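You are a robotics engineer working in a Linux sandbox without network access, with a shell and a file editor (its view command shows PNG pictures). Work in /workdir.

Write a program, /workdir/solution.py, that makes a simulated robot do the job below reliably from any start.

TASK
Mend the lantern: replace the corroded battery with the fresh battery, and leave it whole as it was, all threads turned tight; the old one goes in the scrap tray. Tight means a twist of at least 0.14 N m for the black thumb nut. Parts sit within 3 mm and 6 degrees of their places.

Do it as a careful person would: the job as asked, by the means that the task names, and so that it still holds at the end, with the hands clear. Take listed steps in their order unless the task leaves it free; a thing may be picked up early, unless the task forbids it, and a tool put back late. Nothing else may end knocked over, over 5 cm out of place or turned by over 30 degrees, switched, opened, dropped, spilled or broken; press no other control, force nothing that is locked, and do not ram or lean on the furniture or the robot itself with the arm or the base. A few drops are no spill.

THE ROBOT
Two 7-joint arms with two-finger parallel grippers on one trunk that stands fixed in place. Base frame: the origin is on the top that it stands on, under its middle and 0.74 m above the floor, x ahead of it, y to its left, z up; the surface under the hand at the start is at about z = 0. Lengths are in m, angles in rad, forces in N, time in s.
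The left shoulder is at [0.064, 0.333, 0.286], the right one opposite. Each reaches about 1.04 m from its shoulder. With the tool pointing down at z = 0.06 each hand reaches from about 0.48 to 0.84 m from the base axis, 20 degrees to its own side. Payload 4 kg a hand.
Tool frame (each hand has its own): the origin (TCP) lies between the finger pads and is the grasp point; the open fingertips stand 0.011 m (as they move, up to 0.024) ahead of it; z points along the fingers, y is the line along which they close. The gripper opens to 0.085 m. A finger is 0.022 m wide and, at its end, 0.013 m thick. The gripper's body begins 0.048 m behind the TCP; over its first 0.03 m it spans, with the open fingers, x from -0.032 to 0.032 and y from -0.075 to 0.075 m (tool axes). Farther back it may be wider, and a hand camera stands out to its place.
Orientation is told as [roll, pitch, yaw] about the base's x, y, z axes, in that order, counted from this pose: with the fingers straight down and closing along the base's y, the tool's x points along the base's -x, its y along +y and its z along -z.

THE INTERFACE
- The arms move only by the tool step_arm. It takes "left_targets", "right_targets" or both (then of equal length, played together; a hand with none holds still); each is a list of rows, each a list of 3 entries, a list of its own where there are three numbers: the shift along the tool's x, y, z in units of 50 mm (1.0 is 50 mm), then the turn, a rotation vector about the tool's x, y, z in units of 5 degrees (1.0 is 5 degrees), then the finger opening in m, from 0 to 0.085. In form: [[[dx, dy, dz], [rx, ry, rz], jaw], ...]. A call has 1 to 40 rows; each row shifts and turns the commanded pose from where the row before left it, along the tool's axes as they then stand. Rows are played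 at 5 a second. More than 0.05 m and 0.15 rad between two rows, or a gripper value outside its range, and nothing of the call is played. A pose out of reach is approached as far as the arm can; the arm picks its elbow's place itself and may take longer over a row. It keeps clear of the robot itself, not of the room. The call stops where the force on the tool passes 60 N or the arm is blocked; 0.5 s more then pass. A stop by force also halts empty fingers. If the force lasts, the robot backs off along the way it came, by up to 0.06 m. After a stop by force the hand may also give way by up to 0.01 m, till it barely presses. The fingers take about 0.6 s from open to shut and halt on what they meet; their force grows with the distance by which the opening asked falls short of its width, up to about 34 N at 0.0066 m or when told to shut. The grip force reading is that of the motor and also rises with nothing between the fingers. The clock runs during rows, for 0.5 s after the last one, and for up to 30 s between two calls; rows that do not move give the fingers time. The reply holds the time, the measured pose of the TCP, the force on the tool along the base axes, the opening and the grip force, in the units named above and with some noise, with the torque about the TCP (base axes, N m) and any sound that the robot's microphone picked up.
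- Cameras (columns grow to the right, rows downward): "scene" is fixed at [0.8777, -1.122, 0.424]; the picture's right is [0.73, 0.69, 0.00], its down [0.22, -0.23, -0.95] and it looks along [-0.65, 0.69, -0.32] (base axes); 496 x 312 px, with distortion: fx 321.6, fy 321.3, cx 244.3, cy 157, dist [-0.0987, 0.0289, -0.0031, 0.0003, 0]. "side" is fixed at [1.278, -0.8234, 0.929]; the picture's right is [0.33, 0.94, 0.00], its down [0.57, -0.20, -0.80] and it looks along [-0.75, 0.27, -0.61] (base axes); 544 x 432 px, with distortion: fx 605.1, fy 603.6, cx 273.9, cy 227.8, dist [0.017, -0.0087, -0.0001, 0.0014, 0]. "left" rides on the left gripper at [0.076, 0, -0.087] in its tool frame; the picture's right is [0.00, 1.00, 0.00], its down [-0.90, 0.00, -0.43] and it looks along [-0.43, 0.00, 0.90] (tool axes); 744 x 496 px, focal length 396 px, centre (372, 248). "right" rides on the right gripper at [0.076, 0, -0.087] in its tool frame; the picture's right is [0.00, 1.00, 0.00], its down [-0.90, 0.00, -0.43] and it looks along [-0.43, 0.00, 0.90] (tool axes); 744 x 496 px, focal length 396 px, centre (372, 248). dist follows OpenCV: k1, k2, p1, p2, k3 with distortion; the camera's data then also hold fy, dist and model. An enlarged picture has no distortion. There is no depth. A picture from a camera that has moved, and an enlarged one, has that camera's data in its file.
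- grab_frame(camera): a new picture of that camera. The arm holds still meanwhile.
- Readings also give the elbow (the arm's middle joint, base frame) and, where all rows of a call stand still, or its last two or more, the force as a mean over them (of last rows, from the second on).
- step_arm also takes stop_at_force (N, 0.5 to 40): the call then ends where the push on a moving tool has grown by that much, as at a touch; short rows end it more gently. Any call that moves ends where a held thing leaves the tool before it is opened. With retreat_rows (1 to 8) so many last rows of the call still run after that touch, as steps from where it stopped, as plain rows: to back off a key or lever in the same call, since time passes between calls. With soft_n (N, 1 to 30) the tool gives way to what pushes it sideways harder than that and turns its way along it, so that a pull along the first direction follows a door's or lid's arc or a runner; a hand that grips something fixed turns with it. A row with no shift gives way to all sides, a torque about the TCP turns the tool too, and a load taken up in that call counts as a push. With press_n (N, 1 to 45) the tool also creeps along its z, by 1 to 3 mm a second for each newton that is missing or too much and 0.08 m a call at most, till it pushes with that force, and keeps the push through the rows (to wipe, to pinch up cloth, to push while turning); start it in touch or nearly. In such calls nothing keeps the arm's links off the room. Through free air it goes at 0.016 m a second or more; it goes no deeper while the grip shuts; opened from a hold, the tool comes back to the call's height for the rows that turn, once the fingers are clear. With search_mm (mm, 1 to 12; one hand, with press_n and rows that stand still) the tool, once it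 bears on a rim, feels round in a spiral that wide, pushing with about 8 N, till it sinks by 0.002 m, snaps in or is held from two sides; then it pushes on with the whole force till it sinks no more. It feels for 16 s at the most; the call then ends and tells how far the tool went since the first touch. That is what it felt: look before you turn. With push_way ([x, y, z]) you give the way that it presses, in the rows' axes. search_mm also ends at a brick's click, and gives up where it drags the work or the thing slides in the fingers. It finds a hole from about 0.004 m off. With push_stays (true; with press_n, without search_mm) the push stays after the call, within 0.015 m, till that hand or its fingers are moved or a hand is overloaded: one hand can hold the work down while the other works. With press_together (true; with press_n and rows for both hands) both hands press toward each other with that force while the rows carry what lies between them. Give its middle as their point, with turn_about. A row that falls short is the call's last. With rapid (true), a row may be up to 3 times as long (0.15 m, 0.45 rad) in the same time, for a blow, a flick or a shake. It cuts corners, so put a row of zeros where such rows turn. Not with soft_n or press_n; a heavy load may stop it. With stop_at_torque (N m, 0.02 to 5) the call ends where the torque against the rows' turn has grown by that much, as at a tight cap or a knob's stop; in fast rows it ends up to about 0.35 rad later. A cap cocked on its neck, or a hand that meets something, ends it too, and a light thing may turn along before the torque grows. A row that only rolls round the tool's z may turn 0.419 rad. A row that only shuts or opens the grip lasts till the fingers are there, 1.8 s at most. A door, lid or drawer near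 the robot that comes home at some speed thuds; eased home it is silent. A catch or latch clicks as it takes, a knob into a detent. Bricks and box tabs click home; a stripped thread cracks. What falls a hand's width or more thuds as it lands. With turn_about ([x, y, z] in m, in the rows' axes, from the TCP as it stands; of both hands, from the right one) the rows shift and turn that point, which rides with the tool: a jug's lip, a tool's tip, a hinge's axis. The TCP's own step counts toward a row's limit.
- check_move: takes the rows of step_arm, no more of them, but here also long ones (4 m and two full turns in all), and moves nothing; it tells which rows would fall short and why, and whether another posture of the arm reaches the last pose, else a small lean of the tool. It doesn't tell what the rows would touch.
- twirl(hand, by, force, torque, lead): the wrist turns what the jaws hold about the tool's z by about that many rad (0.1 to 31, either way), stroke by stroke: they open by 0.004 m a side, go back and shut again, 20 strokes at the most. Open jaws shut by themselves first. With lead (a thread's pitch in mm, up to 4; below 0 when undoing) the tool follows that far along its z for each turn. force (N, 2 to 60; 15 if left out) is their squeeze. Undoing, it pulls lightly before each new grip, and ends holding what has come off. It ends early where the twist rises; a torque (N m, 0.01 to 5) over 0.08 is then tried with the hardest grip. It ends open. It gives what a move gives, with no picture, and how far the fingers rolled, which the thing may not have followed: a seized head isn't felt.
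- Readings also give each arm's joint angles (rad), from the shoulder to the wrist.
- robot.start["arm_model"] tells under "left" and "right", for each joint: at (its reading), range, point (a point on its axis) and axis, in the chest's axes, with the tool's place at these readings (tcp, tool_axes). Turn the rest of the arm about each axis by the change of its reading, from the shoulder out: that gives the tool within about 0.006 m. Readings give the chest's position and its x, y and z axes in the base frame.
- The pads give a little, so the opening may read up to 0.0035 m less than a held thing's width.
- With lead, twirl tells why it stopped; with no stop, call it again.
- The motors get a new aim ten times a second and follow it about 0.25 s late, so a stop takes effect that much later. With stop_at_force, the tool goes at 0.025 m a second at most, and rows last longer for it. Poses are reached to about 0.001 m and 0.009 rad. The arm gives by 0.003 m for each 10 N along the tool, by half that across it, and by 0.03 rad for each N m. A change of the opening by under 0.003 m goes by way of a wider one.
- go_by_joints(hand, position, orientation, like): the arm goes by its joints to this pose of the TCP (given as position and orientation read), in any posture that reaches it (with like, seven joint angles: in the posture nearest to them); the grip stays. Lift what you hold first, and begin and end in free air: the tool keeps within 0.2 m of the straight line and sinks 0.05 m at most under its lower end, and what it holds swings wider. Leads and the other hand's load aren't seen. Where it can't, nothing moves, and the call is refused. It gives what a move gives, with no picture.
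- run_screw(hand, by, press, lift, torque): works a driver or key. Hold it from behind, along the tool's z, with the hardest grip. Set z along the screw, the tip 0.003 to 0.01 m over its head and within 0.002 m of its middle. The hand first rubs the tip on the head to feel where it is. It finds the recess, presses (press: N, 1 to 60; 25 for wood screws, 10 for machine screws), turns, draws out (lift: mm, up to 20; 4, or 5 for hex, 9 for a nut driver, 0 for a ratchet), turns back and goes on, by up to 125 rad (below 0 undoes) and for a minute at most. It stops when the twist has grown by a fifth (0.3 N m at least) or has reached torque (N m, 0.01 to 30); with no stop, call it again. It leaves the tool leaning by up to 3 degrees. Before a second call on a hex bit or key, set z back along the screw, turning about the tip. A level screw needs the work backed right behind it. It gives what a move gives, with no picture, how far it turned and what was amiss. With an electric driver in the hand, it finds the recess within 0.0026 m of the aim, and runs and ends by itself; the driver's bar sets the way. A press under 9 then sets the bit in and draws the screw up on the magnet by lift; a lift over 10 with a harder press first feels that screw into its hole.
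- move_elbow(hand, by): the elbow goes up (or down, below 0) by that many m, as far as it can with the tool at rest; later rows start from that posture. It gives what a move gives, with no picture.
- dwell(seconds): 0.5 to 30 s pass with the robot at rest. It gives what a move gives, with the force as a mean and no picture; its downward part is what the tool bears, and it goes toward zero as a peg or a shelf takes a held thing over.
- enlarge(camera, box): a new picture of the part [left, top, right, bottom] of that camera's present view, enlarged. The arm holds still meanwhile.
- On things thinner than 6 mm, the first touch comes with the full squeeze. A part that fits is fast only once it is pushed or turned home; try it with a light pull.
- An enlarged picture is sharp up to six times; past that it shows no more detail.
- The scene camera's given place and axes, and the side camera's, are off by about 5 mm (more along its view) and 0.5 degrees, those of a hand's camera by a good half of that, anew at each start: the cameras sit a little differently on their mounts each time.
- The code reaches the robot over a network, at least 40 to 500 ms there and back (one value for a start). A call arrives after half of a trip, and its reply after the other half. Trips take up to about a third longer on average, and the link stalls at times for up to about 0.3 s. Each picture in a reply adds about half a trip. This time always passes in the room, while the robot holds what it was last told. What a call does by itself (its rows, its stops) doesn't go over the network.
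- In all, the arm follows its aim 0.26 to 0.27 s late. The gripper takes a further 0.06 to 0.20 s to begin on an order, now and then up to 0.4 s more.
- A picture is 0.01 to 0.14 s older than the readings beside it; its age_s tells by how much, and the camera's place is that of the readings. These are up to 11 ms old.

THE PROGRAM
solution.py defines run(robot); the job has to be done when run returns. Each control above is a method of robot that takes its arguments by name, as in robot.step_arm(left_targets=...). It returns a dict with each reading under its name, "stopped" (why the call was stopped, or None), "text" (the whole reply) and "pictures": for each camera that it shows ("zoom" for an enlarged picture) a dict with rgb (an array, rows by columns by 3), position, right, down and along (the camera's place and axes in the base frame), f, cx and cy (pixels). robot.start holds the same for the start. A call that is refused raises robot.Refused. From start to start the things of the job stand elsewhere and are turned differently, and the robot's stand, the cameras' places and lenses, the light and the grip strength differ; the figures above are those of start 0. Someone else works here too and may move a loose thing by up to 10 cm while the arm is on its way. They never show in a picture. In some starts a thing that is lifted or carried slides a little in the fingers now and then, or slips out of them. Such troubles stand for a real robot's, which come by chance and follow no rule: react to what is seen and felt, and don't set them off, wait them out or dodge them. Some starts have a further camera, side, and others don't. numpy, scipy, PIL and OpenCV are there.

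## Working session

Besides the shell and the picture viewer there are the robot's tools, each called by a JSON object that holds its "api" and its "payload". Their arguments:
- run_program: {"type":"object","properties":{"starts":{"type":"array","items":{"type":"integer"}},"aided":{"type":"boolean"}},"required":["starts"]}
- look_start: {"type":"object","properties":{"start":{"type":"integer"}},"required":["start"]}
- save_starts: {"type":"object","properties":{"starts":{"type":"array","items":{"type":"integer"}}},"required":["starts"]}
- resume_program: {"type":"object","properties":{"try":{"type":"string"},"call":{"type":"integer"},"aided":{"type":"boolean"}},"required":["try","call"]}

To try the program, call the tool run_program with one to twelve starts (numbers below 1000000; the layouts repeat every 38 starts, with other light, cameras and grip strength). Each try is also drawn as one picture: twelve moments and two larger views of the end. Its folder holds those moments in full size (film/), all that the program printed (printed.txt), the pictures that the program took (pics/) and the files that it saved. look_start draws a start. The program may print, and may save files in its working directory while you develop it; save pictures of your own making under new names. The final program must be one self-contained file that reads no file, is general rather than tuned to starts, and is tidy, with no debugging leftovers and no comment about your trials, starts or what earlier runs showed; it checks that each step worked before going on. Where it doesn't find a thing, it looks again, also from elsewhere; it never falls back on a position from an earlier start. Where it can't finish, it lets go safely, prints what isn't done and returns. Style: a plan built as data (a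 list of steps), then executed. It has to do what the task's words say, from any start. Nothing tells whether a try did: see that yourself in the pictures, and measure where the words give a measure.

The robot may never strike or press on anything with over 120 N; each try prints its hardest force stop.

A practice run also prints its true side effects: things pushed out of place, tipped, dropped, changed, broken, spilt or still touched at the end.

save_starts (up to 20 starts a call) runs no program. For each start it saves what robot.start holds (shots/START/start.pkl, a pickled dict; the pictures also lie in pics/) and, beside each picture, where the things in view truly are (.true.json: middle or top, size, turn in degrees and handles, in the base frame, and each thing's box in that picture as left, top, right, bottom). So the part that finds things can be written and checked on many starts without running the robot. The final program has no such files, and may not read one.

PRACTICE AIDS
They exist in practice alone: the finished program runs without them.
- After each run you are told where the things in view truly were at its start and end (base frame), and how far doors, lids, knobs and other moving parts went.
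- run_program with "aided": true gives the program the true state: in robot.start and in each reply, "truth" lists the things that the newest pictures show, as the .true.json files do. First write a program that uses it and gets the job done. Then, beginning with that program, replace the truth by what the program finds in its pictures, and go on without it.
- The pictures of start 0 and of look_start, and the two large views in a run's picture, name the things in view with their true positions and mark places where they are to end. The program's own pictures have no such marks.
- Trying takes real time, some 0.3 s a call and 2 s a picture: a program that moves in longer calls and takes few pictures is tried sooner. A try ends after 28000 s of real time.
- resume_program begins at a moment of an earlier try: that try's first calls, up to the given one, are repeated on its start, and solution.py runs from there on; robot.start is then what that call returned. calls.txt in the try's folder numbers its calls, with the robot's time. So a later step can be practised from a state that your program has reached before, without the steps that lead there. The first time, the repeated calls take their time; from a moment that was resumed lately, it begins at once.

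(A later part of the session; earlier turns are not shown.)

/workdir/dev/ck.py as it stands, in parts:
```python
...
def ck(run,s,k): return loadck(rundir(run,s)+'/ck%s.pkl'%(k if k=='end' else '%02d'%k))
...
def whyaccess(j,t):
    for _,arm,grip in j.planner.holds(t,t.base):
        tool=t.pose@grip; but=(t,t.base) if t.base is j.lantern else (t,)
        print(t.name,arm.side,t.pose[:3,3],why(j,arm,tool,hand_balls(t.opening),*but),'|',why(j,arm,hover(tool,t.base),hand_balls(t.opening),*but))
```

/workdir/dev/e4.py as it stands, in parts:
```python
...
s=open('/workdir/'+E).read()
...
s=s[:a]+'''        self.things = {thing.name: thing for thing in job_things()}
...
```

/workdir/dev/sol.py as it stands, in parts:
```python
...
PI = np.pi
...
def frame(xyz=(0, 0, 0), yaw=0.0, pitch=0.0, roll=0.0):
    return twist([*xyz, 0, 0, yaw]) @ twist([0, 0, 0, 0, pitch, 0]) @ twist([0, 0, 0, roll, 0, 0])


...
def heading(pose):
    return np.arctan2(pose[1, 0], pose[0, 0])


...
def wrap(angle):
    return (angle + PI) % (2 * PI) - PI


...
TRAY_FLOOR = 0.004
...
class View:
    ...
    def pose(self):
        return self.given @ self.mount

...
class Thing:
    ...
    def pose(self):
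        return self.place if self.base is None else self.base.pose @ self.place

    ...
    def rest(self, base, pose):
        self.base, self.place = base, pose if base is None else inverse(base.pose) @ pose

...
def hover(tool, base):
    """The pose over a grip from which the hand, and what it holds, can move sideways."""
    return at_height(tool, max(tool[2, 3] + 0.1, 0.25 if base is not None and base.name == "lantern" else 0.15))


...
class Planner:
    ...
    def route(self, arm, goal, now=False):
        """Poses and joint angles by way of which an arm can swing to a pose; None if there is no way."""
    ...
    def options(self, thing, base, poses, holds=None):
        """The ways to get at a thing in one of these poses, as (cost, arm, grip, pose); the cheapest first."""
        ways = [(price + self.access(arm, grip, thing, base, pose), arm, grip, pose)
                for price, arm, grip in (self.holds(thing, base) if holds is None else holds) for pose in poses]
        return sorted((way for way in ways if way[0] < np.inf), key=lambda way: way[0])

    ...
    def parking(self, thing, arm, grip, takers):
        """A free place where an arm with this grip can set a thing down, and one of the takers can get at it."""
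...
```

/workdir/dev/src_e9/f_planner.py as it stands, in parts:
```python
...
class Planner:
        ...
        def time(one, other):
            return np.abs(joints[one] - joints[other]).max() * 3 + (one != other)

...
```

View /workdir/runs/035_start148/film.png

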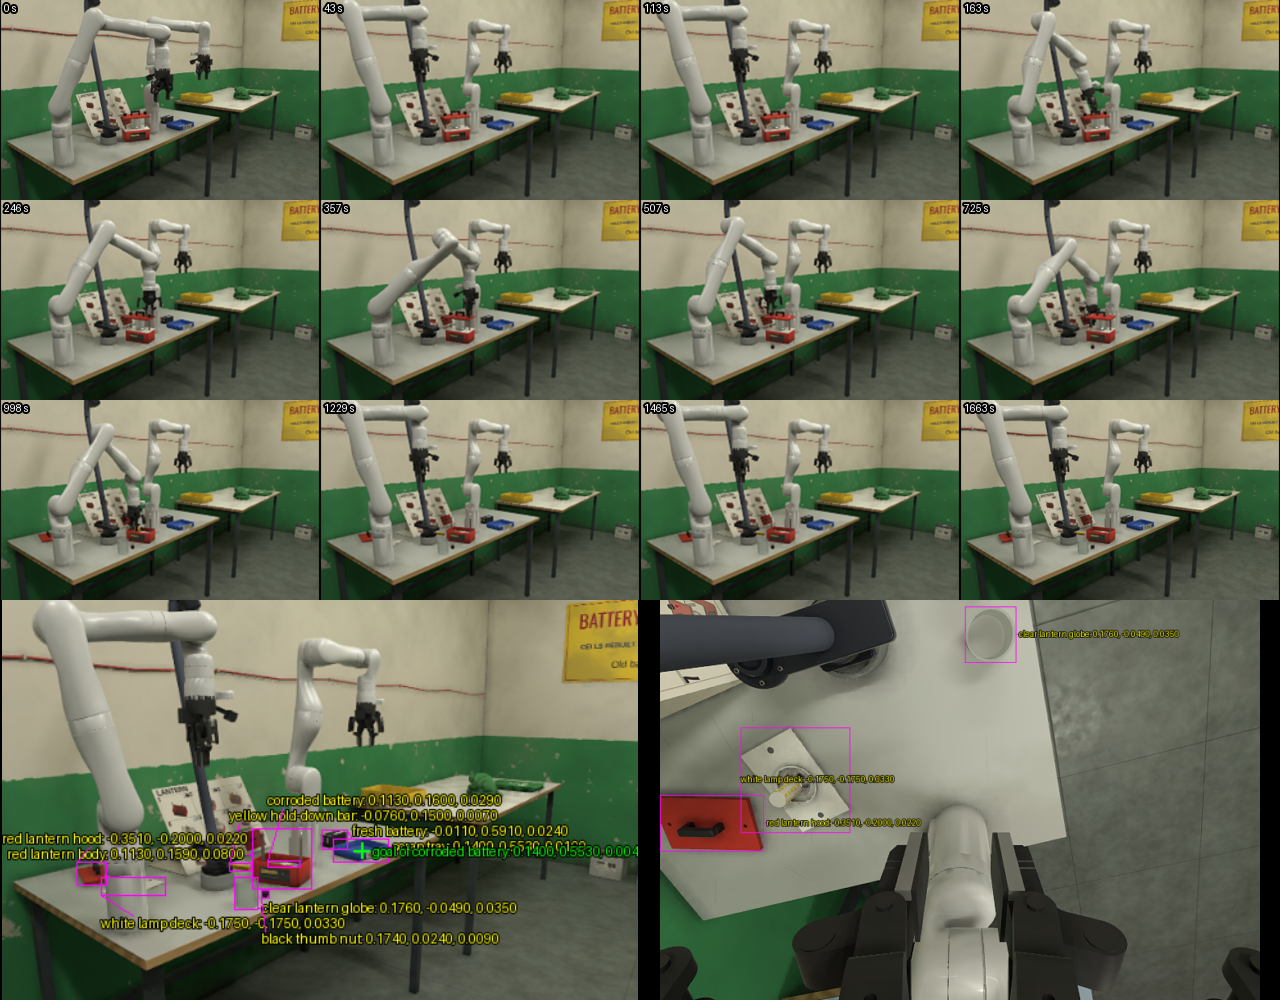

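```bash
cd /workdir; cat dev/ck.py; echo ------; cat dev/b6.py; echo ------; cat dev/fk.sh; echo -----; cat dev/fake.py; ls runs | grep -E "start(34|72|110)$"; for d in $(ls -d runs/*_start34 runs/*_start72 runs/*_start110 2>/dev/null); do echo $d; ls $d | tr '\n' ' '; echo; done
```

```text
from mkworld import *
import sol
from sol import *
np.set_printoptions(suppress=True,linewidth=200,precision=3)
def ck(run,s,k): return loadck(rundir(run,s)+'/ck%s.pkl'%(k if k=='end' else '%02d'%k))
def names(j,arm,*but):
    s=j.scene; idle=s.other(arm)
    out=[t.name+str(i) for t in s.things.values() if t.known and not any(b in (arm,*but) for b in t.bearers) for i,_ in enumerate(t.blocks)]
    return out+['stand%d'%i for i in range(len(s.stand))]+['wall']+['idle%d'%i for i in range(4)]
def why(j,arm,pose,hand,*but):
    q=arm.chain.solve(pose); sp=arm.chain.span(pose)
    if q is None: return 'noIK span %.3f roll %.2f'%(sp,wrap(heading(pose)-arm.chain.bearing(pose[:3,3])))
    g=gaps(j.planner.obstacles(arm,*but),arm.balls(q,hand)); N=names(j,arm,*but)
    return 'span %.3f q7 %.2f post %s '%(sp,q[6],j.planner.posture(arm,pose) is not None)+' '.join('%s %.3f'%(N[i],g[i]) for i in np.argsort(g)[:2])
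def whyaccess(j,t):
    for _,arm,grip in j.planner.holds(t,t.base):
        tool=t.pose@grip; but=(t,t.base) if t.base is j.lantern else (t,)
        print(t.name,arm.side,t.pose[:3,3],why(j,arm,tool,hand_balls(t.opening),*but),'|',why(j,arm,hover(tool,t.base),hand_balls(t.opening),*but))
------
from ck import *
j=ck(30,104,13); s=j.scene; arm=j.planner.worker=s.arms[1]; bar=j.things['bar']; L=j.lantern
print(arm.side,L.pose[:3,3],np.degrees(heading(L.pose)),'leaflet',j.things['leaflet'].pose[:3,3],bar.seat[:3,3],np.degrees(heading(bar.seat)))
flip=abs(wrap(heading(L.pose)-np.radians(-34)))>PI/2
L.place=frame((0.286,-0.182,0),np.radians(-34)+PI*flip)
for n,p,y in (('bar',(0.452,-0.4),-10),('deck',(0.65,-0.375),-50),('globe',(0.151,0.075),0),('hood',(0.525,-0.576),64),('first nut',(0.076,0.153),0),('second nut',(0.576,-0.45),0)):
    j.things[n].rest(None,frame((*p,0),np.radians(y)))
for g in bar.grips:
    tool=L.pose@bar.seat@g
    print(j.planner.access(arm,g,bar,L,L.pose@bar.seat), why(j,arm,tool,hand_balls(bar.opening),bar,L),'|',why(j,arm,hover(tool,L),hand_balls(bar.opening),bar,L))
print([(round(w[0],2),w[1].side,[k for k,g in enumerate(bar.grips+bar.spare_grips) if g is w[2]]) for w in j.planner.options(bar,None,[bar.pose])])
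print('---- both ways round')
for t in (0,PI):
  for g in bar.grips:
    tool=L.pose@frame(yaw=t)@bar.seat@g
    print(t,tool[:3,3],j.planner.access(arm,g,bar,L,L.pose@frame(yaw=t)@bar.seat), why(j,arm,tool,hand_balls(bar.opening),bar,L),'|',why(j,arm,hover(tool,L),hand_balls(bar.opening),bar,L))
------
#!/bin/sh
cd /workdir/dev; SEED=$1 python -u fake.py "$2" 99 2>&1 | sed 's/fi>r se>r ho>r gl>r de>r ba>r/R/; s/fi>l se>l ho>l gl>l de>l ba>l/L/; s/ back0.000.0.00//; s/cal4 //g; s/pics [0-9]* //' | cut -c1-200
-----
"""Kinematic stand-in for the robot: tests the planner alone, with true places instead of pictures."""
import sys,time,pickle,os,traceback
os.environ['OMP_NUM_THREADS']='1'; os.environ['OPENBLAS_NUM_THREADS']='1'
sys.path.insert(0,'/workdir/dev')
import sol,geo
from sol import *
cv2.setNumThreads(1)
NAMES={'lantern':'red lantern body','tray':'scrap tray','leaflet':'leaflet','fresh battery':'fresh battery'}
WORLD=pickle.load(open('/workdir/dev/world.pkl','rb')) if os.path.exists('/workdir/dev/world.pkl') else {}
class Fake:
    class Refused(Exception): pass
    def __init__(s,n): s.start=geo.load(n); s.t=0; s.pics=0; s.log=[]
    def grab_frame(s,camera): s.pics+=1; s.t+=1.4; return dict(pictures={camera:s.start['pictures'][camera]})
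def line(a,goal,step=0.02,**o):
    d=apart(a.pose,goal)[0]; a.robot.t+=0.9+(d/0.025 if 'stop_at_force' in o else d/step/5)
    old=sol.SPANS; sol.SPANS=0.244,0.72; q=a.chain.solve(goal); sol.SPANS=old
    if q is None:
        print('   line: no IK',np.round(goal[:3,3],3),round(a.chain.span(goal),3)); return True
    track(a,[between(a.pose,goal,k) for k in np.linspace(0,1,int(d/0.02)+2)])
    a.pose,a.joints=goal,q; return False
def track(a,poses):
    j=a.robot.job
    for t in j.scene.riders(a):
        P=np.array([(p@t.place)[:3,3] for p in poses]); j.paths.append((t.name,P,Hazard(j.scene,t).at((P[1:]+P[:-1])/2) if np.ptp(P[:,:2],axis=0).max()>0.01 else 0))
def exposure(j):
    L=off=edge=high=higher=risk=0; s=j.scene
    for n,P,H in j.paths:
        d=np.linalg.norm(np.diff(P,axis=0),axis=1); M=(P[1:]+P[:-1])/2
        L+=d.sum(); off+=d[~s.on_table(M,0.01)].sum(); edge+=d[~s.on_table(M,0.06)].sum()
        far=np.hypot(*(M-j.work)[:,:2].T)>0.15
        high+=d[(M[:,2]>0.13)&far].sum(); higher+=d[(M[:,2]>0.25)&far].sum(); risk+=(H*np.linalg.norm(np.diff(P,axis=0)[:,:2],axis=1)).sum()
    return L,off,edge,high,higher,risk
def swing(a,q):
    track(a,[a.chain.forward(k)[0] for k in np.linspace(a.joints,q,15)])
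    a.robot.t+=1+3*np.abs(q-a.joints).max(); a.pose,a.joints=a.chain.forward(q)[0],q; a.robot.log.append((a.side,q))
def grip(a,j):
    a.width=j+0.009 if j<a.jaw and j>0.004 and round(j+0.009,4) in(0.047,0.0215,0.0135,0.016,0.024,0.058) else j; a.jaw=j; a.robot.t+=1
Arm.line,Arm.swing,Arm.grip=line,swing,grip
Arm.holds=lambda a,w:True
_view=Scene.view
def view(s,arm,picture=None):
    v=_view(s,arm)
    if not hasattr(arm,'v0'): arm.v0=1
    pass
    v2=v; v2.trued=True
    arm.view=v2; return v2
Scene.view=view
class M: pass
def search(s,thing,views,middle,reach):
    P=s.truth.get(thing.name)
    if P is None: return None
    m=M(); m.pose=P; m.worth=views[0].shows(carry(P,thing.blocks[0].grid(0.03))).mean()
    s.vis.setdefault(thing.name,[]).append(round(m.worth,1))
    return m if m.worth>0.5 else None
Scene.search=search
M.good=True; M.absent=False
Scene.sight=lambda s,t,v:M
def held(s,t):
    j=s.robot.job
    if j.noisy and not t.round and t is not j.lantern:
        t.place=twist([0,0,0.012,0,0,0])@twist([*j.rng.normal(0,0.0004,3),0,j.bias+j.rng.normal(0,0.005),j.rng.normal(0,0.004)])@twist([0,0,-0.012,0,0,0])@t.gripped
    return M
Scene.sight_held=held
def creep(j):
    if j.noisy: j.lantern.place=j.lantern.place@frame((*j.rng.normal(0,0.0035,2),0),j.rng.normal(0,0.04))
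Scene.confirm=lambda *a:None
_ft=Scene.find_table
def ft(s,views):
    if s.table is None:
        if s.n in WORLD: s.table=getattr(s,'table0',WORLD[s.n]['table'])
        else: _ft(s,views)
Scene.find_table=ft
Job.check_grip=lambda *a:None
class FM:
    def __init__(s,model,pose,views,*a,**k): s.pose=pose; s.mount=np.eye(4); s.share=1
_cal=Job.calibrate
def cal(j,arm,thing):
    old,sol.Match=sol.Match,FM; p=j.robot.pics
    try: return _cal(j,arm,thing)
    finally: sol.Match=old; j.notes.append('cal%d'%(j.robot.pics-p))
Job.calibrate=cal
def fc(j):
    j.look_at(j.lantern,j.planner.worker)
Job.find_contacts=fc
def lower(j,thing,goal): thing.base.go(goal@inverse(thing.place),stop_at_force=3); j.robot.t+=5
Job.set_down=lower
Job.insert=lambda j,t:lower(j,t,frame((j.lantern.pose@t.seat)[:3,3],heading(t.pose if t.blocks is NUT else j.lantern.pose@t.seat)))
def unscrew(j,nut,arm): j.robot.t+=90; creep(j); arm.go(arm.chain.upright((nut.pose@nut.grips[0])[:3,3],SWEEP))
Job.unscrew=unscrew
def screw_on(j,nut,arm): j.robot.t+=90; creep(j); j.insert(nut)
Job.screw_on=screw_on
def tighten(j,name):
    nut,arm=j.things[name],j.planner.worker
    j.reach_for(nut,arm,inverse(nut.pose)@arm.chain.upright(nut.pose[:3,3]+0.0295*UP,1.0)); arm.go(hover(arm.pose,j.lantern)); j.robot.t+=10
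Job.tighten=tighten
_put=Job.put
def put(j,thing,base,place):
    arm=thing.base; _put(j,thing,base,place)
    if base is None: j.notes.append('%s>%s'%(thing.name[:2],arm.side[0])); j.parked.append([b.placed(thing.pose) for b in thing.blocks])
Job.put=put
_reach=Job.reach_for
def reach(j,thing,arm,grip):
    if thing.base is None and thing.name==j.victim:
        j.victim=None; j.travel(arm,hover(thing.pose@grip,None)); s=j.scene
        for _ in range(100):
            a=j.rng.uniform(0,2*PI); P=shifted(thing.pose,j.rng.uniform(0.05,0.1)*np.array([np.cos(a),np.sin(a),0]))@frame(yaw=0 if thing.round else j.rng.uniform(-0.15,0.15))
            B=moved_balls(P,as_balls(s.model(thing)))
            if clearance(s.solids(thing)+s.stand,B)>0.008 and s.on_table(B[:,:3],0.005).all():
                thing.place=P; j.notes.append('MOVED %s(%.2f,%.2f)'%(thing.name,*P[:2,3])); raise Trouble('moved')
    if not np.allclose(grip[2,2],-1,atol=0.01): j.notes.append('lean%.2f'%np.arccos(-grip[2,2]))
    _reach(j,thing,arm,grip)
Job.reach_for=reach
def slide(j,thing):
    way=j.planner.slide(thing)
    if way is None: return
    arm,press,goal=way; j.hover_over(thing,arm,press); j.notes.append('SLIDE %s %s %.2f lean%.2f'%(thing.name,arm.side[0],apart(goal,thing.pose)[0],np.arccos(-press[2,2])))
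    thing.place=goal; arm.go(hover(goal@press,None)); j.look_at(thing)
Job.slide=slide
def one(n,upto=99,seed=None,verbose=False):
    r=Fake(n); j=Job(r); T=geo.truth(n); s=j.scene; s.n=n; s.vis={}; j.notes=[]; j.parked=[]; j.paths=[]; r.job=j; j.work=np.zeros(3)
    j.rng=np.random.default_rng([n,seed or 0]); j.victim=None if seed is None else j.rng.choice(['lantern','fresh battery','fresh battery','bar','deck','globe','hood','first nut','second nut'])
    s.truth={k:frame((*T[v]['centre'][:2],0),np.radians(T[v]['yaw'])) for k,v in NAMES.items() if v in T}
    if 'leaflet' in s.truth: s.truth['leaflet']=s.truth['leaflet']@frame((0.137,-0.0735,0))
    if n in WORLD: s.truth.update({k:v for k,v in WORLD[n].items() if k!='table'})
    j.noisy=seed is not None; j.bias=j.rng.normal(0,0.012)
    if j.noisy:
        s.truth={k:P@frame((*j.rng.normal(0,0.004 if k=='leaflet' else 0.002,2),0),j.rng.normal(0,0.015)) for k,P in s.truth.items()}
        if n in WORLD: s.table0=WORLD[n]['table']@frame((*j.rng.normal(0,0.004,2),0),j.rng.normal(0,0.004))
    t0=time.time(); ok=True
    for words,step,*a in PLAN[:upto]:
        step=getattr(Job,step.__name__); t1=time.time()
        j.planner.unbar()
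        for k in range(5):
            try:
                if k: j.recover()
                step(j,*a); break
            except Trouble as e:
                if str(e)!='moved': print('  ',n,words,':',e)
        else: ok=False; break
        if 'room' in words: j.work=j.lantern.pose[:3,3]; j.notes.append('W=%s d%.2f r%.2f'%(j.planner.worker.side[0],apart(j.origin,j.lantern.pose)[0],j.planner.worker.chain.radius(j.lantern.pose[:3,3]))); j.parked.append([b.placed(j.lantern.pose) for b in LANTERN])
        if verbose: print(words,'t=%.0f cpu %.1f'%(r.t,time.time()-t1))
    if ok and upto>22: j.notes.append('back%.3f/%.2f'%apart(j.origin,j.lantern.pose))
    if not ok: pickle.dump(n,open('/tmp/failed','wb'))
    if verbose==2: return j
    print(n,'OK' if ok else 'FAIL','t=%.0f pics %d cpu %.0f'%(r.t,r.pics,time.time()-t0),'L%.1f off%.2f edge%.2f hi%.1f/%.1f R%.0f'%exposure(j),len(j.overviews)-4,' '.join(j.notes),s.vis if upto<3 else '',flush=True)
    return j
def plot(j,res=0.0042,W=400,H=260):
    s=j.scene; im=np.full((H,W,3),40,np.uint8); Ti=inverse(s.table)
    def px(p): q=carry(Ti,p); return np.rint(np.stack([W/2+q[...,0]/res,H/2-32-q[...,1]/res],-1)).astype(np.int32)
    def poly(b,c,fill=True):
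        h=cv2.convexHull(px(b.grid(0.01)))
        cv2.fillConvexPoly(im,h,c) if fill else cv2.polylines(im,[h],True,c,1)
    poly(TABLE[0].placed(s.table),(170,170,170))
    for a in s.arms:
        for r in(0.25,0.65): cv2.circle(im,tuple(px(a.chain.shoulder).tolist()),int(r/res),(120,120,120),1)
        poly(a.chain.column()[0],(255,255,255)); poly(a.solids(a.home)[3],(90,90,90),False)
    for b in POST[:2]: poly(b,(0,0,0))
    for k,c in(('leaflet',(200,230,230)),('tray',(255,80,0)),('fresh battery',(30,30,30)),('lantern',(0,0,220))):
        if k in s.truth:
            for b in s.things[k].blocks[:4 if k=='leaflet' else 2]: poly(b.placed(s.truth[k]),c)
    for P in j.parked: poly(max(P,key=lambda b:b.half[0]*b.half[1]),(0,120,0) if len(P)<8 else (0,0,255),False)
    for n,P,_ in j.paths:
        for p,q in zip(P,P[1:]): cv2.line(im,tuple(px(p).tolist()),tuple(px(q).tolist()),(0,200,0) if p[2]<0.13 else (0,140,255) if p[2]<0.25 else (255,0,255),1)
    cv2.putText(im,'%d %s'%(s.n,j.notes[0] if j.notes else ''),(3,H-8),0,0.5,(0,255,255),1)
    return im
def work(a):
    import signal
    def h(*a): raise TimeoutError
    signal.signal(signal.SIGALRM,h); signal.alarm(500)
    try: return plot(one(*a))
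    except Exception: print(a,'CRASH',[(f.name,f.lineno) for f in traceback.extract_tb(sys.exc_info()[2])][2:10],repr(sys.exc_info()[1]),flush=True); return np.zeros((260,400,3),np.uint8)
def many(ns,upto=99,shift=None):
    from multiprocessing import Pool
    with Pool(2) as p: ims=p.map(work,[(n,upto,shift) for n in ns],1)
    while len(ims)%4: ims.append(ims[0]*0)
    cv2.imwrite('/workdir/pics/t.png',np.vstack([np.hstack(ims[i:i+4]) for i in range(0,len(ims),4)]))
if __name__=='__main__':
    if len(sys.argv)>3: one(eval(sys.argv[1])[0],int(sys.argv[2]),eval(os.environ.get('SEED','None')),verbose=True)
    else: many(eval(sys.argv[1]),int(sys.argv[2]) if len(sys.argv)>2 else 99,eval(os.environ.get('SEED','None')))
024_start34
029_start72
030_start110
runs/024_start34
calls.txt film.png log.jsonl log.txt printed.txt solution.py 
runs/029_start72
calls.txt ck00.pkl ck01.pkl ck02.pkl ck03.pkl ck04.pkl ck05.pkl ck06.pkl ck07.pkl ck08.pkl ck09.pkl ck10.pkl ck11.pkl ck12.pkl ck13.pkl ck14.pkl ck15.pkl ck16.pkl ck17.pkl ck18.pkl ck19.pkl ck20.pkl ck21.pkl ck22.pkl ckend.pkl film film.png log.jsonl log.txt pics printed.txt solution.py 
runs/030_start110
calls.txt ck00.pkl ck01.pkl ck02.pkl ck03.pkl ck04.pkl ck05.pkl ck06.pkl ck07.pkl ck08.pkl ck09.pkl ck10.pkl ck11.pkl ck12.pkl ck13.pkl ck14.pkl ck15.pkl ck16.pkl ck17.pkl ck18.pkl ck19.pkl ck20.pkl ck21.pkl ck22.pkl ckend.pkl film film.png log.jsonl log.txt pics printed.txt solution.py 
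```

```bash
cd /workdir; sed -n 88,165p src/f_planner.py; echo; echo -------; cat src/e_scene.py
```

```text
        self.barred_poses, self.barred_swings, self.barred_places = [], [], []

    def obstacles(self, arm, *but, now=False):
        """What an arm must keep clear of, with the other arm at its home, or as it stands now."""
        scene, idle = self.scene, self.scene.other(arm)
        return (scene.solids(arm, *but) + scene.stand + [WALL.placed(scene.table)]
                + idle.solids(idle.joints if now else idle.home))

    def hand(self, arm):
        """A hand as it travels: with what it holds, or else half shut."""
        load = self.scene.load(arm)
        return np.vstack([hand_balls(round(arm.width, 2)), as_balls(load)]) if load else hand_balls(SLIM)

    def posture(self, arm, pose):
        if (arm.sector[0] < arm.chain.bearing(pose[:3, 3] - WRIST * pose[:3, 2]) < arm.sector[1]
                and not any(each is arm and alike(pose, other) for each, other in self.barred_poses)):
            return arm.chain.solve(pose)
        return None

    def effort(self, arm, poses, hand, blocks, margin):
        """How awkward the worst of these poses is: 0 for easy, about 1 near a limit, infinity past one."""
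        worst = 0.0
        for pose in poses:
            joints = self.posture(arm, pose)
            gap = -1 if joints is None else clearance(blocks, arm.balls(joints, hand))
            if gap < margin:
                return np.inf
            span, roll = arm.chain.span(pose), abs(joints[6])
            worst = max(worst, 0.05 * roll + 1.5 * ramp(roll, 2.15, 2.9) + 1.5 * ramp(span, 0.285, SPANS[0])
                        + ramp(span, 0.63, SPANS[1]) + ramp(gap, margin + 0.025, margin))
        return worst

    # -- routes

    def route(self, arm, goal, now=False):
        """Poses and joint angles by way of which an arm can swing to a pose; None if there is no way."""
        if self.posture(arm, goal) is None:
            return None
        chain, ends = arm.chain, (arm.pose, goal)
        bearings = [chain.bearing(end[:3, 3]) for end in ends]
        rolls = [np.clip(wrap(heading(end) - bearing), -1.5, 1.5) for end, bearing in zip(ends, bearings)]
        levels = ((0.21, 0.4), (0.33, 0.42), (0.48, 0.42))
        stations = [at_height(end, z) for end in ends for z in (0.22, 0.32, 0.42) if z > end[2, 3] + 0.02]
        stations += [chain.upright(chain.around(bearing, *level), roll)
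                     for bearing, roll in zip(bearings, rolls) for level in levels]
        load = self.scene.riders(arm)
        lean = inverse(frame(goal[:3, 3], heading(goal))) @ goal if load else frame(yaw=PI) @ DOWN
        hang = np.linalg.norm(load[0].place[:3, 3]) if load else 0.06
        low = [frame(chain.around(bearing, radius, hang + height), bearing + roll) @ lean
               for bearing in np.linspace(*bearings, int(np.ptp(bearings) / 0.35) + 2)
               for radius in (0.2, 0.26, 0.34, 0.44, 0.56) for height in (0.1, 0.19)
               for roll in np.linspace(-2.25, 2.25, 7)]
        route = self.way_through(arm, goal, stations + low if load else stations, now, MARGIN)
        if route is None:
            stations += low + [shifted(end, spot) for end in ends for spot in lattice(0.05 * UP, 0.07, 0.07)]
            stations += [chain.upright(chain.around(bearing, *level), roll) for bearing in np.arange(-2.8, 2.9, 0.4)
                         for level in levels + ((0.27, 0.25),) for roll in (-1.5, 0, 1.5)]
            route = self.way_through(arm, goal, stations, now, MARGIN)
        return route or now and self.way_through(arm, goal, stations, now, MARGIN / 2) or None

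    def way_through(self, arm, goal, stations, now, margin):
        """The quickest and safest chain of swings by way of some of these poses."""
        hand, blocks = self.hand(arm), self.obstacles(arm, now=now) + [self.ground]
        stops = zip([arm.pose, goal] + stations, [arm.joints] + [self.posture(arm, pose) for pose in [goal] + stations])
        stops = [(pose, angles, gaps(blocks, arm.balls(angles, hand))) for pose, angles in stops if angles is not None]
        least = np.minimum(np.minimum(stops[0][2], stops[1][2]) - 0.002, margin)
        poses, joints, room = map(np.array, zip(*(stop for stop in stops if (stop[2] > least).all())))
        turns = np.abs(joints[:, None] - joints)
        costs = 3 * turns.max(2) + 1
        for thing in self.scene.riders(arm):
            costs += 20 * Hazard(self.scene, thing).swings(arm.chain, (poses @ thing.place)[:, :3, 3])

        @lru_cache(None)
        def free(one, other):
            if any(alike(poses[one], start) and alike(poses[other], end) for start, end in self.barred_swings):
                return False
            need = np.minimum(np.minimum(room[one], room[other]), margin) - 0.004
            shares = np.linspace(0, 1, int(15 * turns[one, other].max()) + 8)[1:-1]

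-------


# ---------------------------------------------------------------- what is where

BOTH_WAYS = (0, PI)
ALL_ROUND = np.arange(8) * PI / 4
PAST_THE_STUDS = np.array([0, 1, -1, 4, 3, 5]) * PI / 4
LEANS = (-0.3, 0.35, -0.55, 0.6, -0.75, 0.75)
UPRIGHT = np.eye(4)
PROPPED = list(itertools.product((0.4, 0.75), ALL_ROUND[:4]))


def grasps(height, yaws, offset=0.0, leans=(0.0,)):
    """Tool poses in a thing's frame with the finger pads at this height; offset and lean are away from the camera."""
    return [frame((0, 0, max(height, 0.0025 + 0.012 * np.cos(lean) + 0.011 * abs(np.sin(lean)))), yaw)
            @ frame((offset, 0, 0)) @ DOWN @ frame(pitch=-lean) @ frame((0, 0, -0.012))
            for lean in leans for yaw in yaws]


def side_grasps(lean, height, short=0.0):
    """The two tool poses that lean so far toward a round thing's y axis, with the pads `short` of its middle."""
    return [pose for side in (1, -1) for pose in grasps(height, [-side * PI / 2], -side * short, [side * lean])]


def toppled(blocks, angle, bearing=0.0):
    """The pose of a model that is tilted about a level axis and touches the table, its main block over the origin."""
    pose = frame(yaw=bearing, roll=angle) @ frame(yaw=-bearing)
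    x, y, _ = (pose @ main_block(blocks).pose)[:3, 3]
    return shifted(pose, (-x, -y, -moved_balls(pose, as_balls(blocks))[:, 2].min()))


class Thing:
    """A rigid thing, with its frame under its middle. It rests on its base: the table (None), a thing or an arm.

    In the batteries, x points to the contacts. A part has a seat in the lantern, and must be aligned with that
    from `mouth` above it. `grips` suit the lantern; `spare_grips` are for the open table. `crown` is the height of a
    flat top by which it can be slid. `grain` is the spacing of the places that a search tries, and `turns` are the
    ways round that can be told apart. `lies` are the poses that it may end in after a fall; `dropped_at` is where it
    fell from, till it is known to stand again. A round thing that lies on its side has its y axis up; `turners` are
    the grips that stand it up, and `carriers` move it as it lies.
    """

    def __init__(self, name, blocks, grain, width=None, opening=None, weight=0.0, seat=None, mouth=0.0,
                 grips=(), spare_grips=(), crown=None, falls=(), turners=(), carriers=()):
        self.name, self.blocks, self.grain, self.weight = name, blocks, grain, weight
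        self.width, self.opening, self.grips, self.spare_grips = width, opening, list(grips), list(spare_grips)
        self.seat, self.mouth = seat, mouth
        self.presses = grasps(crown + 0.012, ALL_ROUND, leans=(0,) + LEANS[:4]) if crown else []
        self.round, self.lies = blocks in (NUT, GLOBE), [toppled(blocks, *fall) for fall in falls]
        self.turners, self.carriers = turners, carriers
        self.turns = BOTH_WAYS if blocks in (FRESH, LEAFLET) else (0,)
        self.radius = as_balls(blocks)[:, 1].max()
        self.base = self.place = self.gripped = self.dropped_at = None

    @property
    def pose(self):
        return self.place if self.base is None else self.base.pose @ self.place

    @property
    def bearers(self):
        """This thing, what it rests on, what that rests on, and so on."""
        chain = [self]
        while chain[-1].base is not None:
            chain.append(chain[-1].base)
        return chain

    @property
    def known(self):
        return self.bearers[-1].pose is not None

    @property
    def held(self):
        return isinstance(self.base, Arm)

    @property
    def lying(self):
        return self.round and self.known and tilt(self.pose) > 0.5

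    @property
    def seated(self):
        in_lantern = isinstance(self.base, Thing) and self.base.blocks is LANTERN
        return in_lantern and within(self.place, self.seat, 0.005, 0.12)

    def level(self, base):
        """The height at which it stands on a base."""
        return 0 if base is None else self.seat[2, 3] if base.blocks is LANTERN else TRAY_FLOOR

    def rest(self, base, pose):
        self.base, self.place = base, pose if base is None else inverse(base.pose) @ pose

    def stand(self, base, pose):
        """Notes that it stands upright on a base, straight under or over that pose."""
        self.rest(base, frame((*pose[:2, 3], self.level(base)), heading(base.pose if base and self.round else pose)))
        self.dropped_at = None


def job_things():
    battery = dict(width=0.047, opening=0.056, weight=4.5, seat=frame((-0.001, 0, 0.005)), mouth=0.048, crown=0.047,
                   grips=grasps(0.042, BOTH_WAYS, leans=(0.1,)), spare_grips=grasps(0.031, BOTH_WAYS, leans=LEANS))
    nut = dict(width=0.0215, opening=0.034, mouth=0.012, falls=[(PI / 2, 0)],
               grips=grasps(0.015, ALL_ROUND), spare_grips=grasps(0.015, ALL_ROUND, leans=LEANS[:4]),
               turners=side_grasps(PI / 4, 0.019, 0.0085), carriers=side_grasps(PI / 2, 0.0135, 0.0045))
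    return [
        Thing("tray", TRAY, 0.012),
        Thing("leaflet", LEAFLET, 0.011),
        Thing("lantern", LANTERN, 0.012, width=0.0135, opening=0.04, weight=10,
              grips=grasps(0.171, BOTH_WAYS), spare_grips=grasps(0.174, BOTH_WAYS, leans=LEANS[:4])),
        Thing("fresh battery", FRESH, 0.009, **battery),
        Thing("corroded battery", CORRODED, 0.007, **battery),
        Thing("bar", BAR, 0.005, width=0.016, opening=0.026, seat=frame((-0.0315, 0, 0.052), PI / 2), mouth=0.021,
              grips=grasps(0.0145, BOTH_WAYS, 0.028), spare_grips=grasps(0.0145, BOTH_WAYS, 0.015, LEANS), crown=0.014),
        Thing("deck", DECK, 0.01, width=0.024, opening=0.044, weight=1, seat=frame((0, 0, 0.068)), mouth=0.096,
              grips=grasps(0.05, BOTH_WAYS), spare_grips=grasps(0.05, ALL_ROUND, leans=(0,) + LEANS[:4]),
              falls=PROPPED),
        Thing("globe", GLOBE, 0.004, width=0.058, opening=0.078, seat=frame((0, 0, 0.072)), mouth=0.012,
              grips=grasps(0.051, PAST_THE_STUDS), spare_grips=grasps(0.051, ALL_ROUND, leans=(0,) + LEANS[:4]),
              falls=[(PI / 2, 0)], turners=side_grasps(PI / 4, 0.048), carriers=side_grasps(PI / 2, 0.035, -0.008)),
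        Thing("hood", HOOD, 0.012, width=0.0135, opening=0.04, weight=1, seat=frame((0, 0, 0.137)), mouth=0.018,
              grips=grasps(0.034, BOTH_WAYS), spare_grips=grasps(0.036, BOTH_WAYS, leans=LEANS), crown=0.044,
              falls=PROPPED),
        Thing("first nut", NUT, 0.004, seat=frame((STUD, 0, 0.152)), **nut),
        Thing("second nut", NUT, 0.004, seat=frame((-STUD, 0, 0.152)), **nut)]


class Scene:
    """The things on the table, and the eyes to keep track of them."""

    def __init__(self, robot):
        self.robot = robot
        self.arms = [Arm(robot, side) for side in ("left", "right")]
        self.things = {thing.name: thing for thing in job_things()}
        self.lantern, self.tray, self.fresh = (self.things[name] for name in ("lantern", "tray", "fresh battery"))
        for thing in self.things.values():
            if thing.seat is not None and thing is not self.fresh:
                thing.base, thing.place = self.lantern, thing.seat
        self.stand = POST + [block for arm in self.arms for block in arm.chain.column()]
        self.table = None

    def other(self, arm):
        return self.arms[arm is self.arms[0]]

    def riders(self, base):
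        return [thing for thing in self.things.values() if thing.base is base]

    def model(self, thing):
        """The blocks of a thing and of all that rides on it, in its frame."""
        return thing.blocks + [block.placed(rider.place) for rider in self.riders(thing) for block in rider.blocks]

    def load(self, arm):
        """The blocks of what a hand holds, in the tool's frame."""
        return [block.placed(thing.place) for thing in self.riders(arm) for block in self.model(thing)]

    def solids(self, *but):
        """The blocks of all known things, but these and what they bear."""
        return [block.placed(thing.pose) for thing in self.things.values()
                if thing.known and not any(bearer in but for bearer in thing.bearers) for block in thing.blocks]

    def inset(self, points):
        """How far inside the table's edge these points lie."""
        return (TABLE[0].half[:2] - np.abs(carry(inverse(self.table), points)[..., :2])).min(-1)

    def on_table(self, points, margin):
        return self.inset(points) > margin

    def robot_blocks(self, seeing=None):
        """The robot itself as it stands, without the hand that is looking."""
        return self.stand + [block for arm in self.arms for block in arm.solids(arm.joints)[:3 if arm is seeing else 4]]

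    def view(self, arm):
        """A new picture by a hand's camera, placed by the tool's pose: that is known better than the camera's."""
        picture = self.robot.grab_frame(camera=arm.side)["pictures"][arm.side]
        arm.view = View(picture, self.robot_blocks(arm), arm.pose @ LENS, arm.mount,
                        [block.placed(arm.pose) for block in fingers(arm.width)])
        return arm.view

    def find_table(self, views):
        """Fits the table top, with its y axis toward the green wall."""
        feet = np.array([arm.chain.shoulder * (1, 1, 0) for arm in self.arms])

        def best(guesses, reaches):
            matches = [Match(TABLE, guess, views, self.solids(), reaches=reaches) for guess in guesses
                       if TABLE[0].placed(guess).distance(feet).max() < 0.001]
            if not matches:
                raise Trouble("the table's edges are not to be seen")
            return max(matches, key=lambda match: match.worth).pose

        pose = best(candidates(TABLE, views, lattice(np.zeros(3), 0.6, 0.03), 0.035, 12), (20, 10, 6))
        pose = best([pose @ frame((slide, 0, 0)) for slide in np.arange(-0.6, 0.61, 0.03)], (16, 6))
        beyond = np.array([(x, y, 0) for x in np.linspace(-1, 1, 40) for y in (0.4, 0.45, 0.5)])
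        self.table = max((pose, pose @ frame(yaw=PI)), key=lambda turned: sum(
            np.nansum(view.read(tone(view.rgb, "green"), view.project(carry(turned, beyond)))) for view in views))

    def fits(self, thing, views, places, count, play, lie):
        """The clear matches for a thing near these places, upright or in one of its lies."""
        model, cover = self.model(thing), self.solids(thing)
        former = heading(thing.pose) if thing.known else 0.0
        turns = BOTH_WAYS if tilt(lie) and thing.blocks is not GLOBE else thing.turns
        tilted, places, matches = placed(model, lie), places[self.on_table(places, -0.02)], []
        if len(places):
            shown = np.any([view.shows(places + main_block(tilted).bounds[1, 2] * UP, cover) for view in views], 0)
            free = room_at(cover + self.stand, places + 0.002 * UP) > -0.001
            places = places[shown & (free | (places[:, 2] > 0))]
        for guess in candidates(tilted, views, places, thing.grain, count) if len(places) else ():
            yaw = former + (0 if thing.round and not tilt(lie) else wrap(2 * (heading(guess) - former)) / 2)
            reach = np.clip(1.3 * thing.grain * views[0].focal[0] / apart(views[0].pose, guess)[0], 14, 40)
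            reaches = np.geomspace(reach, 3, int(reach / 14) + 3).round().astype(int)
            matches += [Match(model, frame(guess[:3, 3], yaw + turn) @ lie, views, cover, play, reaches)
                        for turn in turns]
        twins = [each for each in self.things.values() if each.blocks is thing.blocks and each is not thing]
        solids, middle = cover + self.stand + [box(4, 4, -0.1, 0)], main_block(model).pose
        return [match for match in matches if match.clear
                and all(apart(match.pose @ middle, twin.pose @ middle)[0] > 0.016 for twin in twins)
                and clearance(solids, moved_balls(match.pose, as_balls(model))) > -0.006]

    def best_of(self, thing, matches):
        """The best of these matches, or None. The thing is taken to have turned least."""
        former = thing.pose if thing.known else UPRIGHT
        return max(matches, key=lambda match: match.worth + np.cos(apart(former, match.pose)[1]), default=None)

    def search(self, thing, views, middle, reach):
        """The best match for a thing that stands or lies on the table somewhere round that point, or None."""
        places = lattice(middle * (1, 1, 0), reach, thing.grain)
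        lies = [UPRIGHT] if thing.dropped_at is None else [UPRIGHT, *thing.lies]
        return self.best_of(thing, [match for lie in lies for match in self.fits(thing, views, places, 6, FLAT, lie)])

    def under(self, thing, pose):
        """The base of a thing that lies there."""
        return next((base for base in (self.lantern, self.tray) if base is not thing
                     and base.blocks[0].placed(base.pose).distance(at_height(pose, 0.01)[:3, 3]) < 0), None)

    def trace(self, thing, views):
        """Finds a thing that has fallen from where it is thought to be; it may lie askew, or on another thing."""
        x, y, z = thing.pose[:3, 3]
        for struck in (self.lantern, self.tray):
            if struck is not thing and apart(struck.pose, at_height(thing.pose, 0))[0] < 0.13:
                self.sight(struck, views)
        floor, *shelves = (lattice((x, y, height), 0.04 if height else 0.2, thing.grain)
                           for height in np.arange(0, min(z and z + thing.mouth, 0.17) + 0.02, 0.012))
        trials = [(places, UPRIGHT) for places in (floor, *shelves)]
        trials += itertools.product((floor, np.vstack(shelves)), thing.lies)
        matches = [match for places, lie in trials for match in self.fits(thing, views, places, 3, ASKEW, lie)
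                   if tilt(match.pose) > 0.3 or match.pose[2, 3] > thing.level(self.under(thing, match.pose)) - 0.006]
        if not matches:
            return False
        match = self.best_of(thing, matches)
        base = self.under(thing, match.pose)
        if abs(match.pose[2, 3] - thing.level(base)) < 0.0035 and tilt(match.pose) < 0.08:
            thing.stand(base, match.pose)
        else:
            x_up, y_up = match.pose[2, :2]
            thing.rest(base, match.pose @ frame(yaw=np.arctan2(-x_up, y_up) * thing.round))
        return True

    def sight(self, thing, views, sure=0.8):
        """Brings a thing's pose up to date if these views show it; gives the match."""
        if thing.base is not None:
            match = self.sight(thing.base, views, 0.6)
            if not match.good:
                return match
        match, *others = (Match(self.model(thing), thing.pose @ frame(yaw=turn), views, self.solids(thing))
                          for turn in thing.turns)
        if thing.base is None and not (match.good and match.share > sure):
            others.append(self.search(thing, views, thing.pose[:3, 3], 0.15))
        for other in others:
            if other and other.good and (not match.good or other.worth > 1.15 * match.worth):
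                match = other
        if match.good:
            thing.rest(thing.base, match.pose)
        return match

    def confirm(self, thing, view):
        """Makes sure that a thing stands where it was seen last, as far as this view tells."""
        match = Match(self.model(thing), thing.pose, [view], self.solids(thing))
        if match.absent or match.good and apart(match.pose, thing.pose)[0] > 0.006 + 2 * match.doubt[:2].max():
            raise Trouble(f"the {thing.name} has moved")

    def sight_held(self, thing):
        """Brings a thing's pose in the hand up to date.

        It may have slid down in the fingers and, if it is held off its middle, have tipped.
        """
        arm, before, best = thing.base, thing.pose, None
        view, model, pads = self.view(arm), self.model(thing), frame(carry(arm.pose, (0, 0, 0.02)))
        gripped = inverse(pads) @ arm.pose @ thing.gripped
        axis = np.cross(UP, gripped[:3, 3])
        overhang = np.linalg.norm(axis)
        for tip, slide in itertools.product((0, 0.3, 0.6, 0.9) if overhang > 0.012 else (0,), (0, 0.006, 0.012, 0.018)):
            guess = pads @ twist([*(-slide * UP), *(tip * axis / max(overhang, 0.012))]) @ gripped
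            match = Match(model, guess, [view], [], ROUND_IN_HAND if thing.round else IN_HAND)
            if best is None or match.worth > 1.15 * best.worth:
                best = match
            if best.share > 0.85:
                break
        if best.good:
            thing.rest(arm, best.pose)
        if apart(before, thing.pose)[1] > 0.2:
            raise Trouble(f"the {thing.name} has tipped in the fingers")
        return best
```

```bash
cd /workdir; cat > dev/b7.py <<'EOF'
from ck import *
import time
j=ck(30,110,11); s=j.scene; L=j.lantern; P=j.planner
print('worker',P.worker.side,L.pose[:3,3],np.degrees(heading(L.pose)))
for n,t in j.things.items(): print(n,t.pose[:3,3],round(np.degrees(heading(t.pose))))
arm=P.worker=s.arms[1]
flip=abs(wrap(heading(L.pose)-np.radians(17)))>PI/2
L.place=frame((0.113,0.159,0),np.radians(17)+PI*flip)
import sys
for n,p,y in (('bar',(-0.076,0.15),0),('deck',(-0.175,-0.175),0),('globe',(0.176,-0.049),0),('hood',(-0.351,-0.2),0),('first nut',(-0.022,0.225),0),('second nut',(0.174,0.024),0)):
    j.things[n].rest(None,frame((*p,0),np.radians(y)))
old=j.things['corroded battery']
whyaccess(j,old)
goals=[j.tray.pose@frame((0,0,TRAY_FLOOR),yaw) for yaw in np.arange(12)*PI/6]
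ends=P.options(old,j.tray,goals); takers=[(0,a,g) for _,a,g,_ in ends]
print('takers',len(takers),{a.side for _,a,_ in takers})
ways=P.options(old,old.base,[old.pose]); print([(round(w[0],2),w[1].side) for w in ways])
for _,a,g,_ in ways:
    t=time.time(); print('route',P.route(a,hover(old.pose@g,L)) is not None,'parking',P.parking(old,a,g,takers),time.time()-t)
EOF
cd dev && python b7.py; grep -n "" ../runs/035_start148/calls.txt | tail -5; grep -n "relay\|co>" ../runs/030_start110/log.txt | head
```

```text
worker right [0.11  0.155 0.   ] 16.61315100361633
tray [ 0.137  0.552 -0.   ] 83
leaflet [-0.192  0.334  0.   ] 95
lantern [0.11  0.155 0.   ] 17
fresh battery [-0.014  0.591 -0.   ] -94
corroded battery [0.109 0.155 0.005] 17
bar [-0.075  0.15   0.   ] -162
deck [-0.176 -0.175  0.   ] -87
globe [ 0.15 -0.05  0.  ] -62
hood [-0.35  -0.199  0.   ] 162
first nut [0.175 0.025 0.   ] 160
second nut [-0.026  0.226  0.   ] 10
corroded battery right [0.112 0.159 0.005] span 0.487 q7 1.80 post True stand1 0.054 stand4 0.057 | span 0.552 q7 1.88 post True stand5 0.042 idle0 0.050
corroded battery right [0.112 0.159 0.005] span 0.511 q7 -1.02 post True stand4 0.057 stand5 0.061 | span 0.574 q7 -1.08 post True stand5 0.042 idle0 0.050
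takers 68 {'left'}
[(np.float64(0.05), 'right'), (np.float64(0.09), 'right')]
365:365 1622.2 s go_by_joints
366:366 1625.3 s go_by_joints
367:367 1625.6 s grab_frame
368:368 1659.9 s step_arm
369:369 1662.8 s go_by_jointsTraceback (most recent call last):
  File "/workdir/dev/b7.py", line 19, in <module>
    t=time.time(); print('route',P.route(a,hover(old.pose@g,L)) is not None,'parking',P.parking(old,a,g,takers),time.time()-t)
                                                                                      ~~~~~~~~~^^^^^^^^^^^^^^^^
  File "/workdir/dev/sol.py", line 1377, in parking
    return next((pose for pose in itertools.islice(fitting, 12)
                 if not thing.held or self.route(arm, hover(pose @ grip, None))), None)
  File "/workdir/dev/sol.py", line 1377, in <genexpr>
    return next((pose for pose in itertools.islice(fitting, 12)
                                  ~~~~~~~~~~~~~~~~^^^^^^^^^^^^^
  File "/workdir/dev/sol.py", line 1374, in <genexpr>
    fitting = (pose @ lie for pose, limit in itertools.islice(self.places(thing, spots, costs, yaws), 4000)
                                             ~~~~~~~~~~~~~~~~^^^^^^^^^^^^^^^^^^^^^^^^^^^^^^^^^^^^^^^^^^^^^^
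  File "/workdir/dev/sol.py", line 1343, in places
    foot, blocks = as_balls(scene.model(thing)), scene.solids(thing) + scene.stand + self.barred_places
                                                                                     ^^^^^^^^^^^^^^^^^^
AttributeError: 'Planner' object has no attribute 'barred_places'. Did you mean: 'barred_poses'?
```

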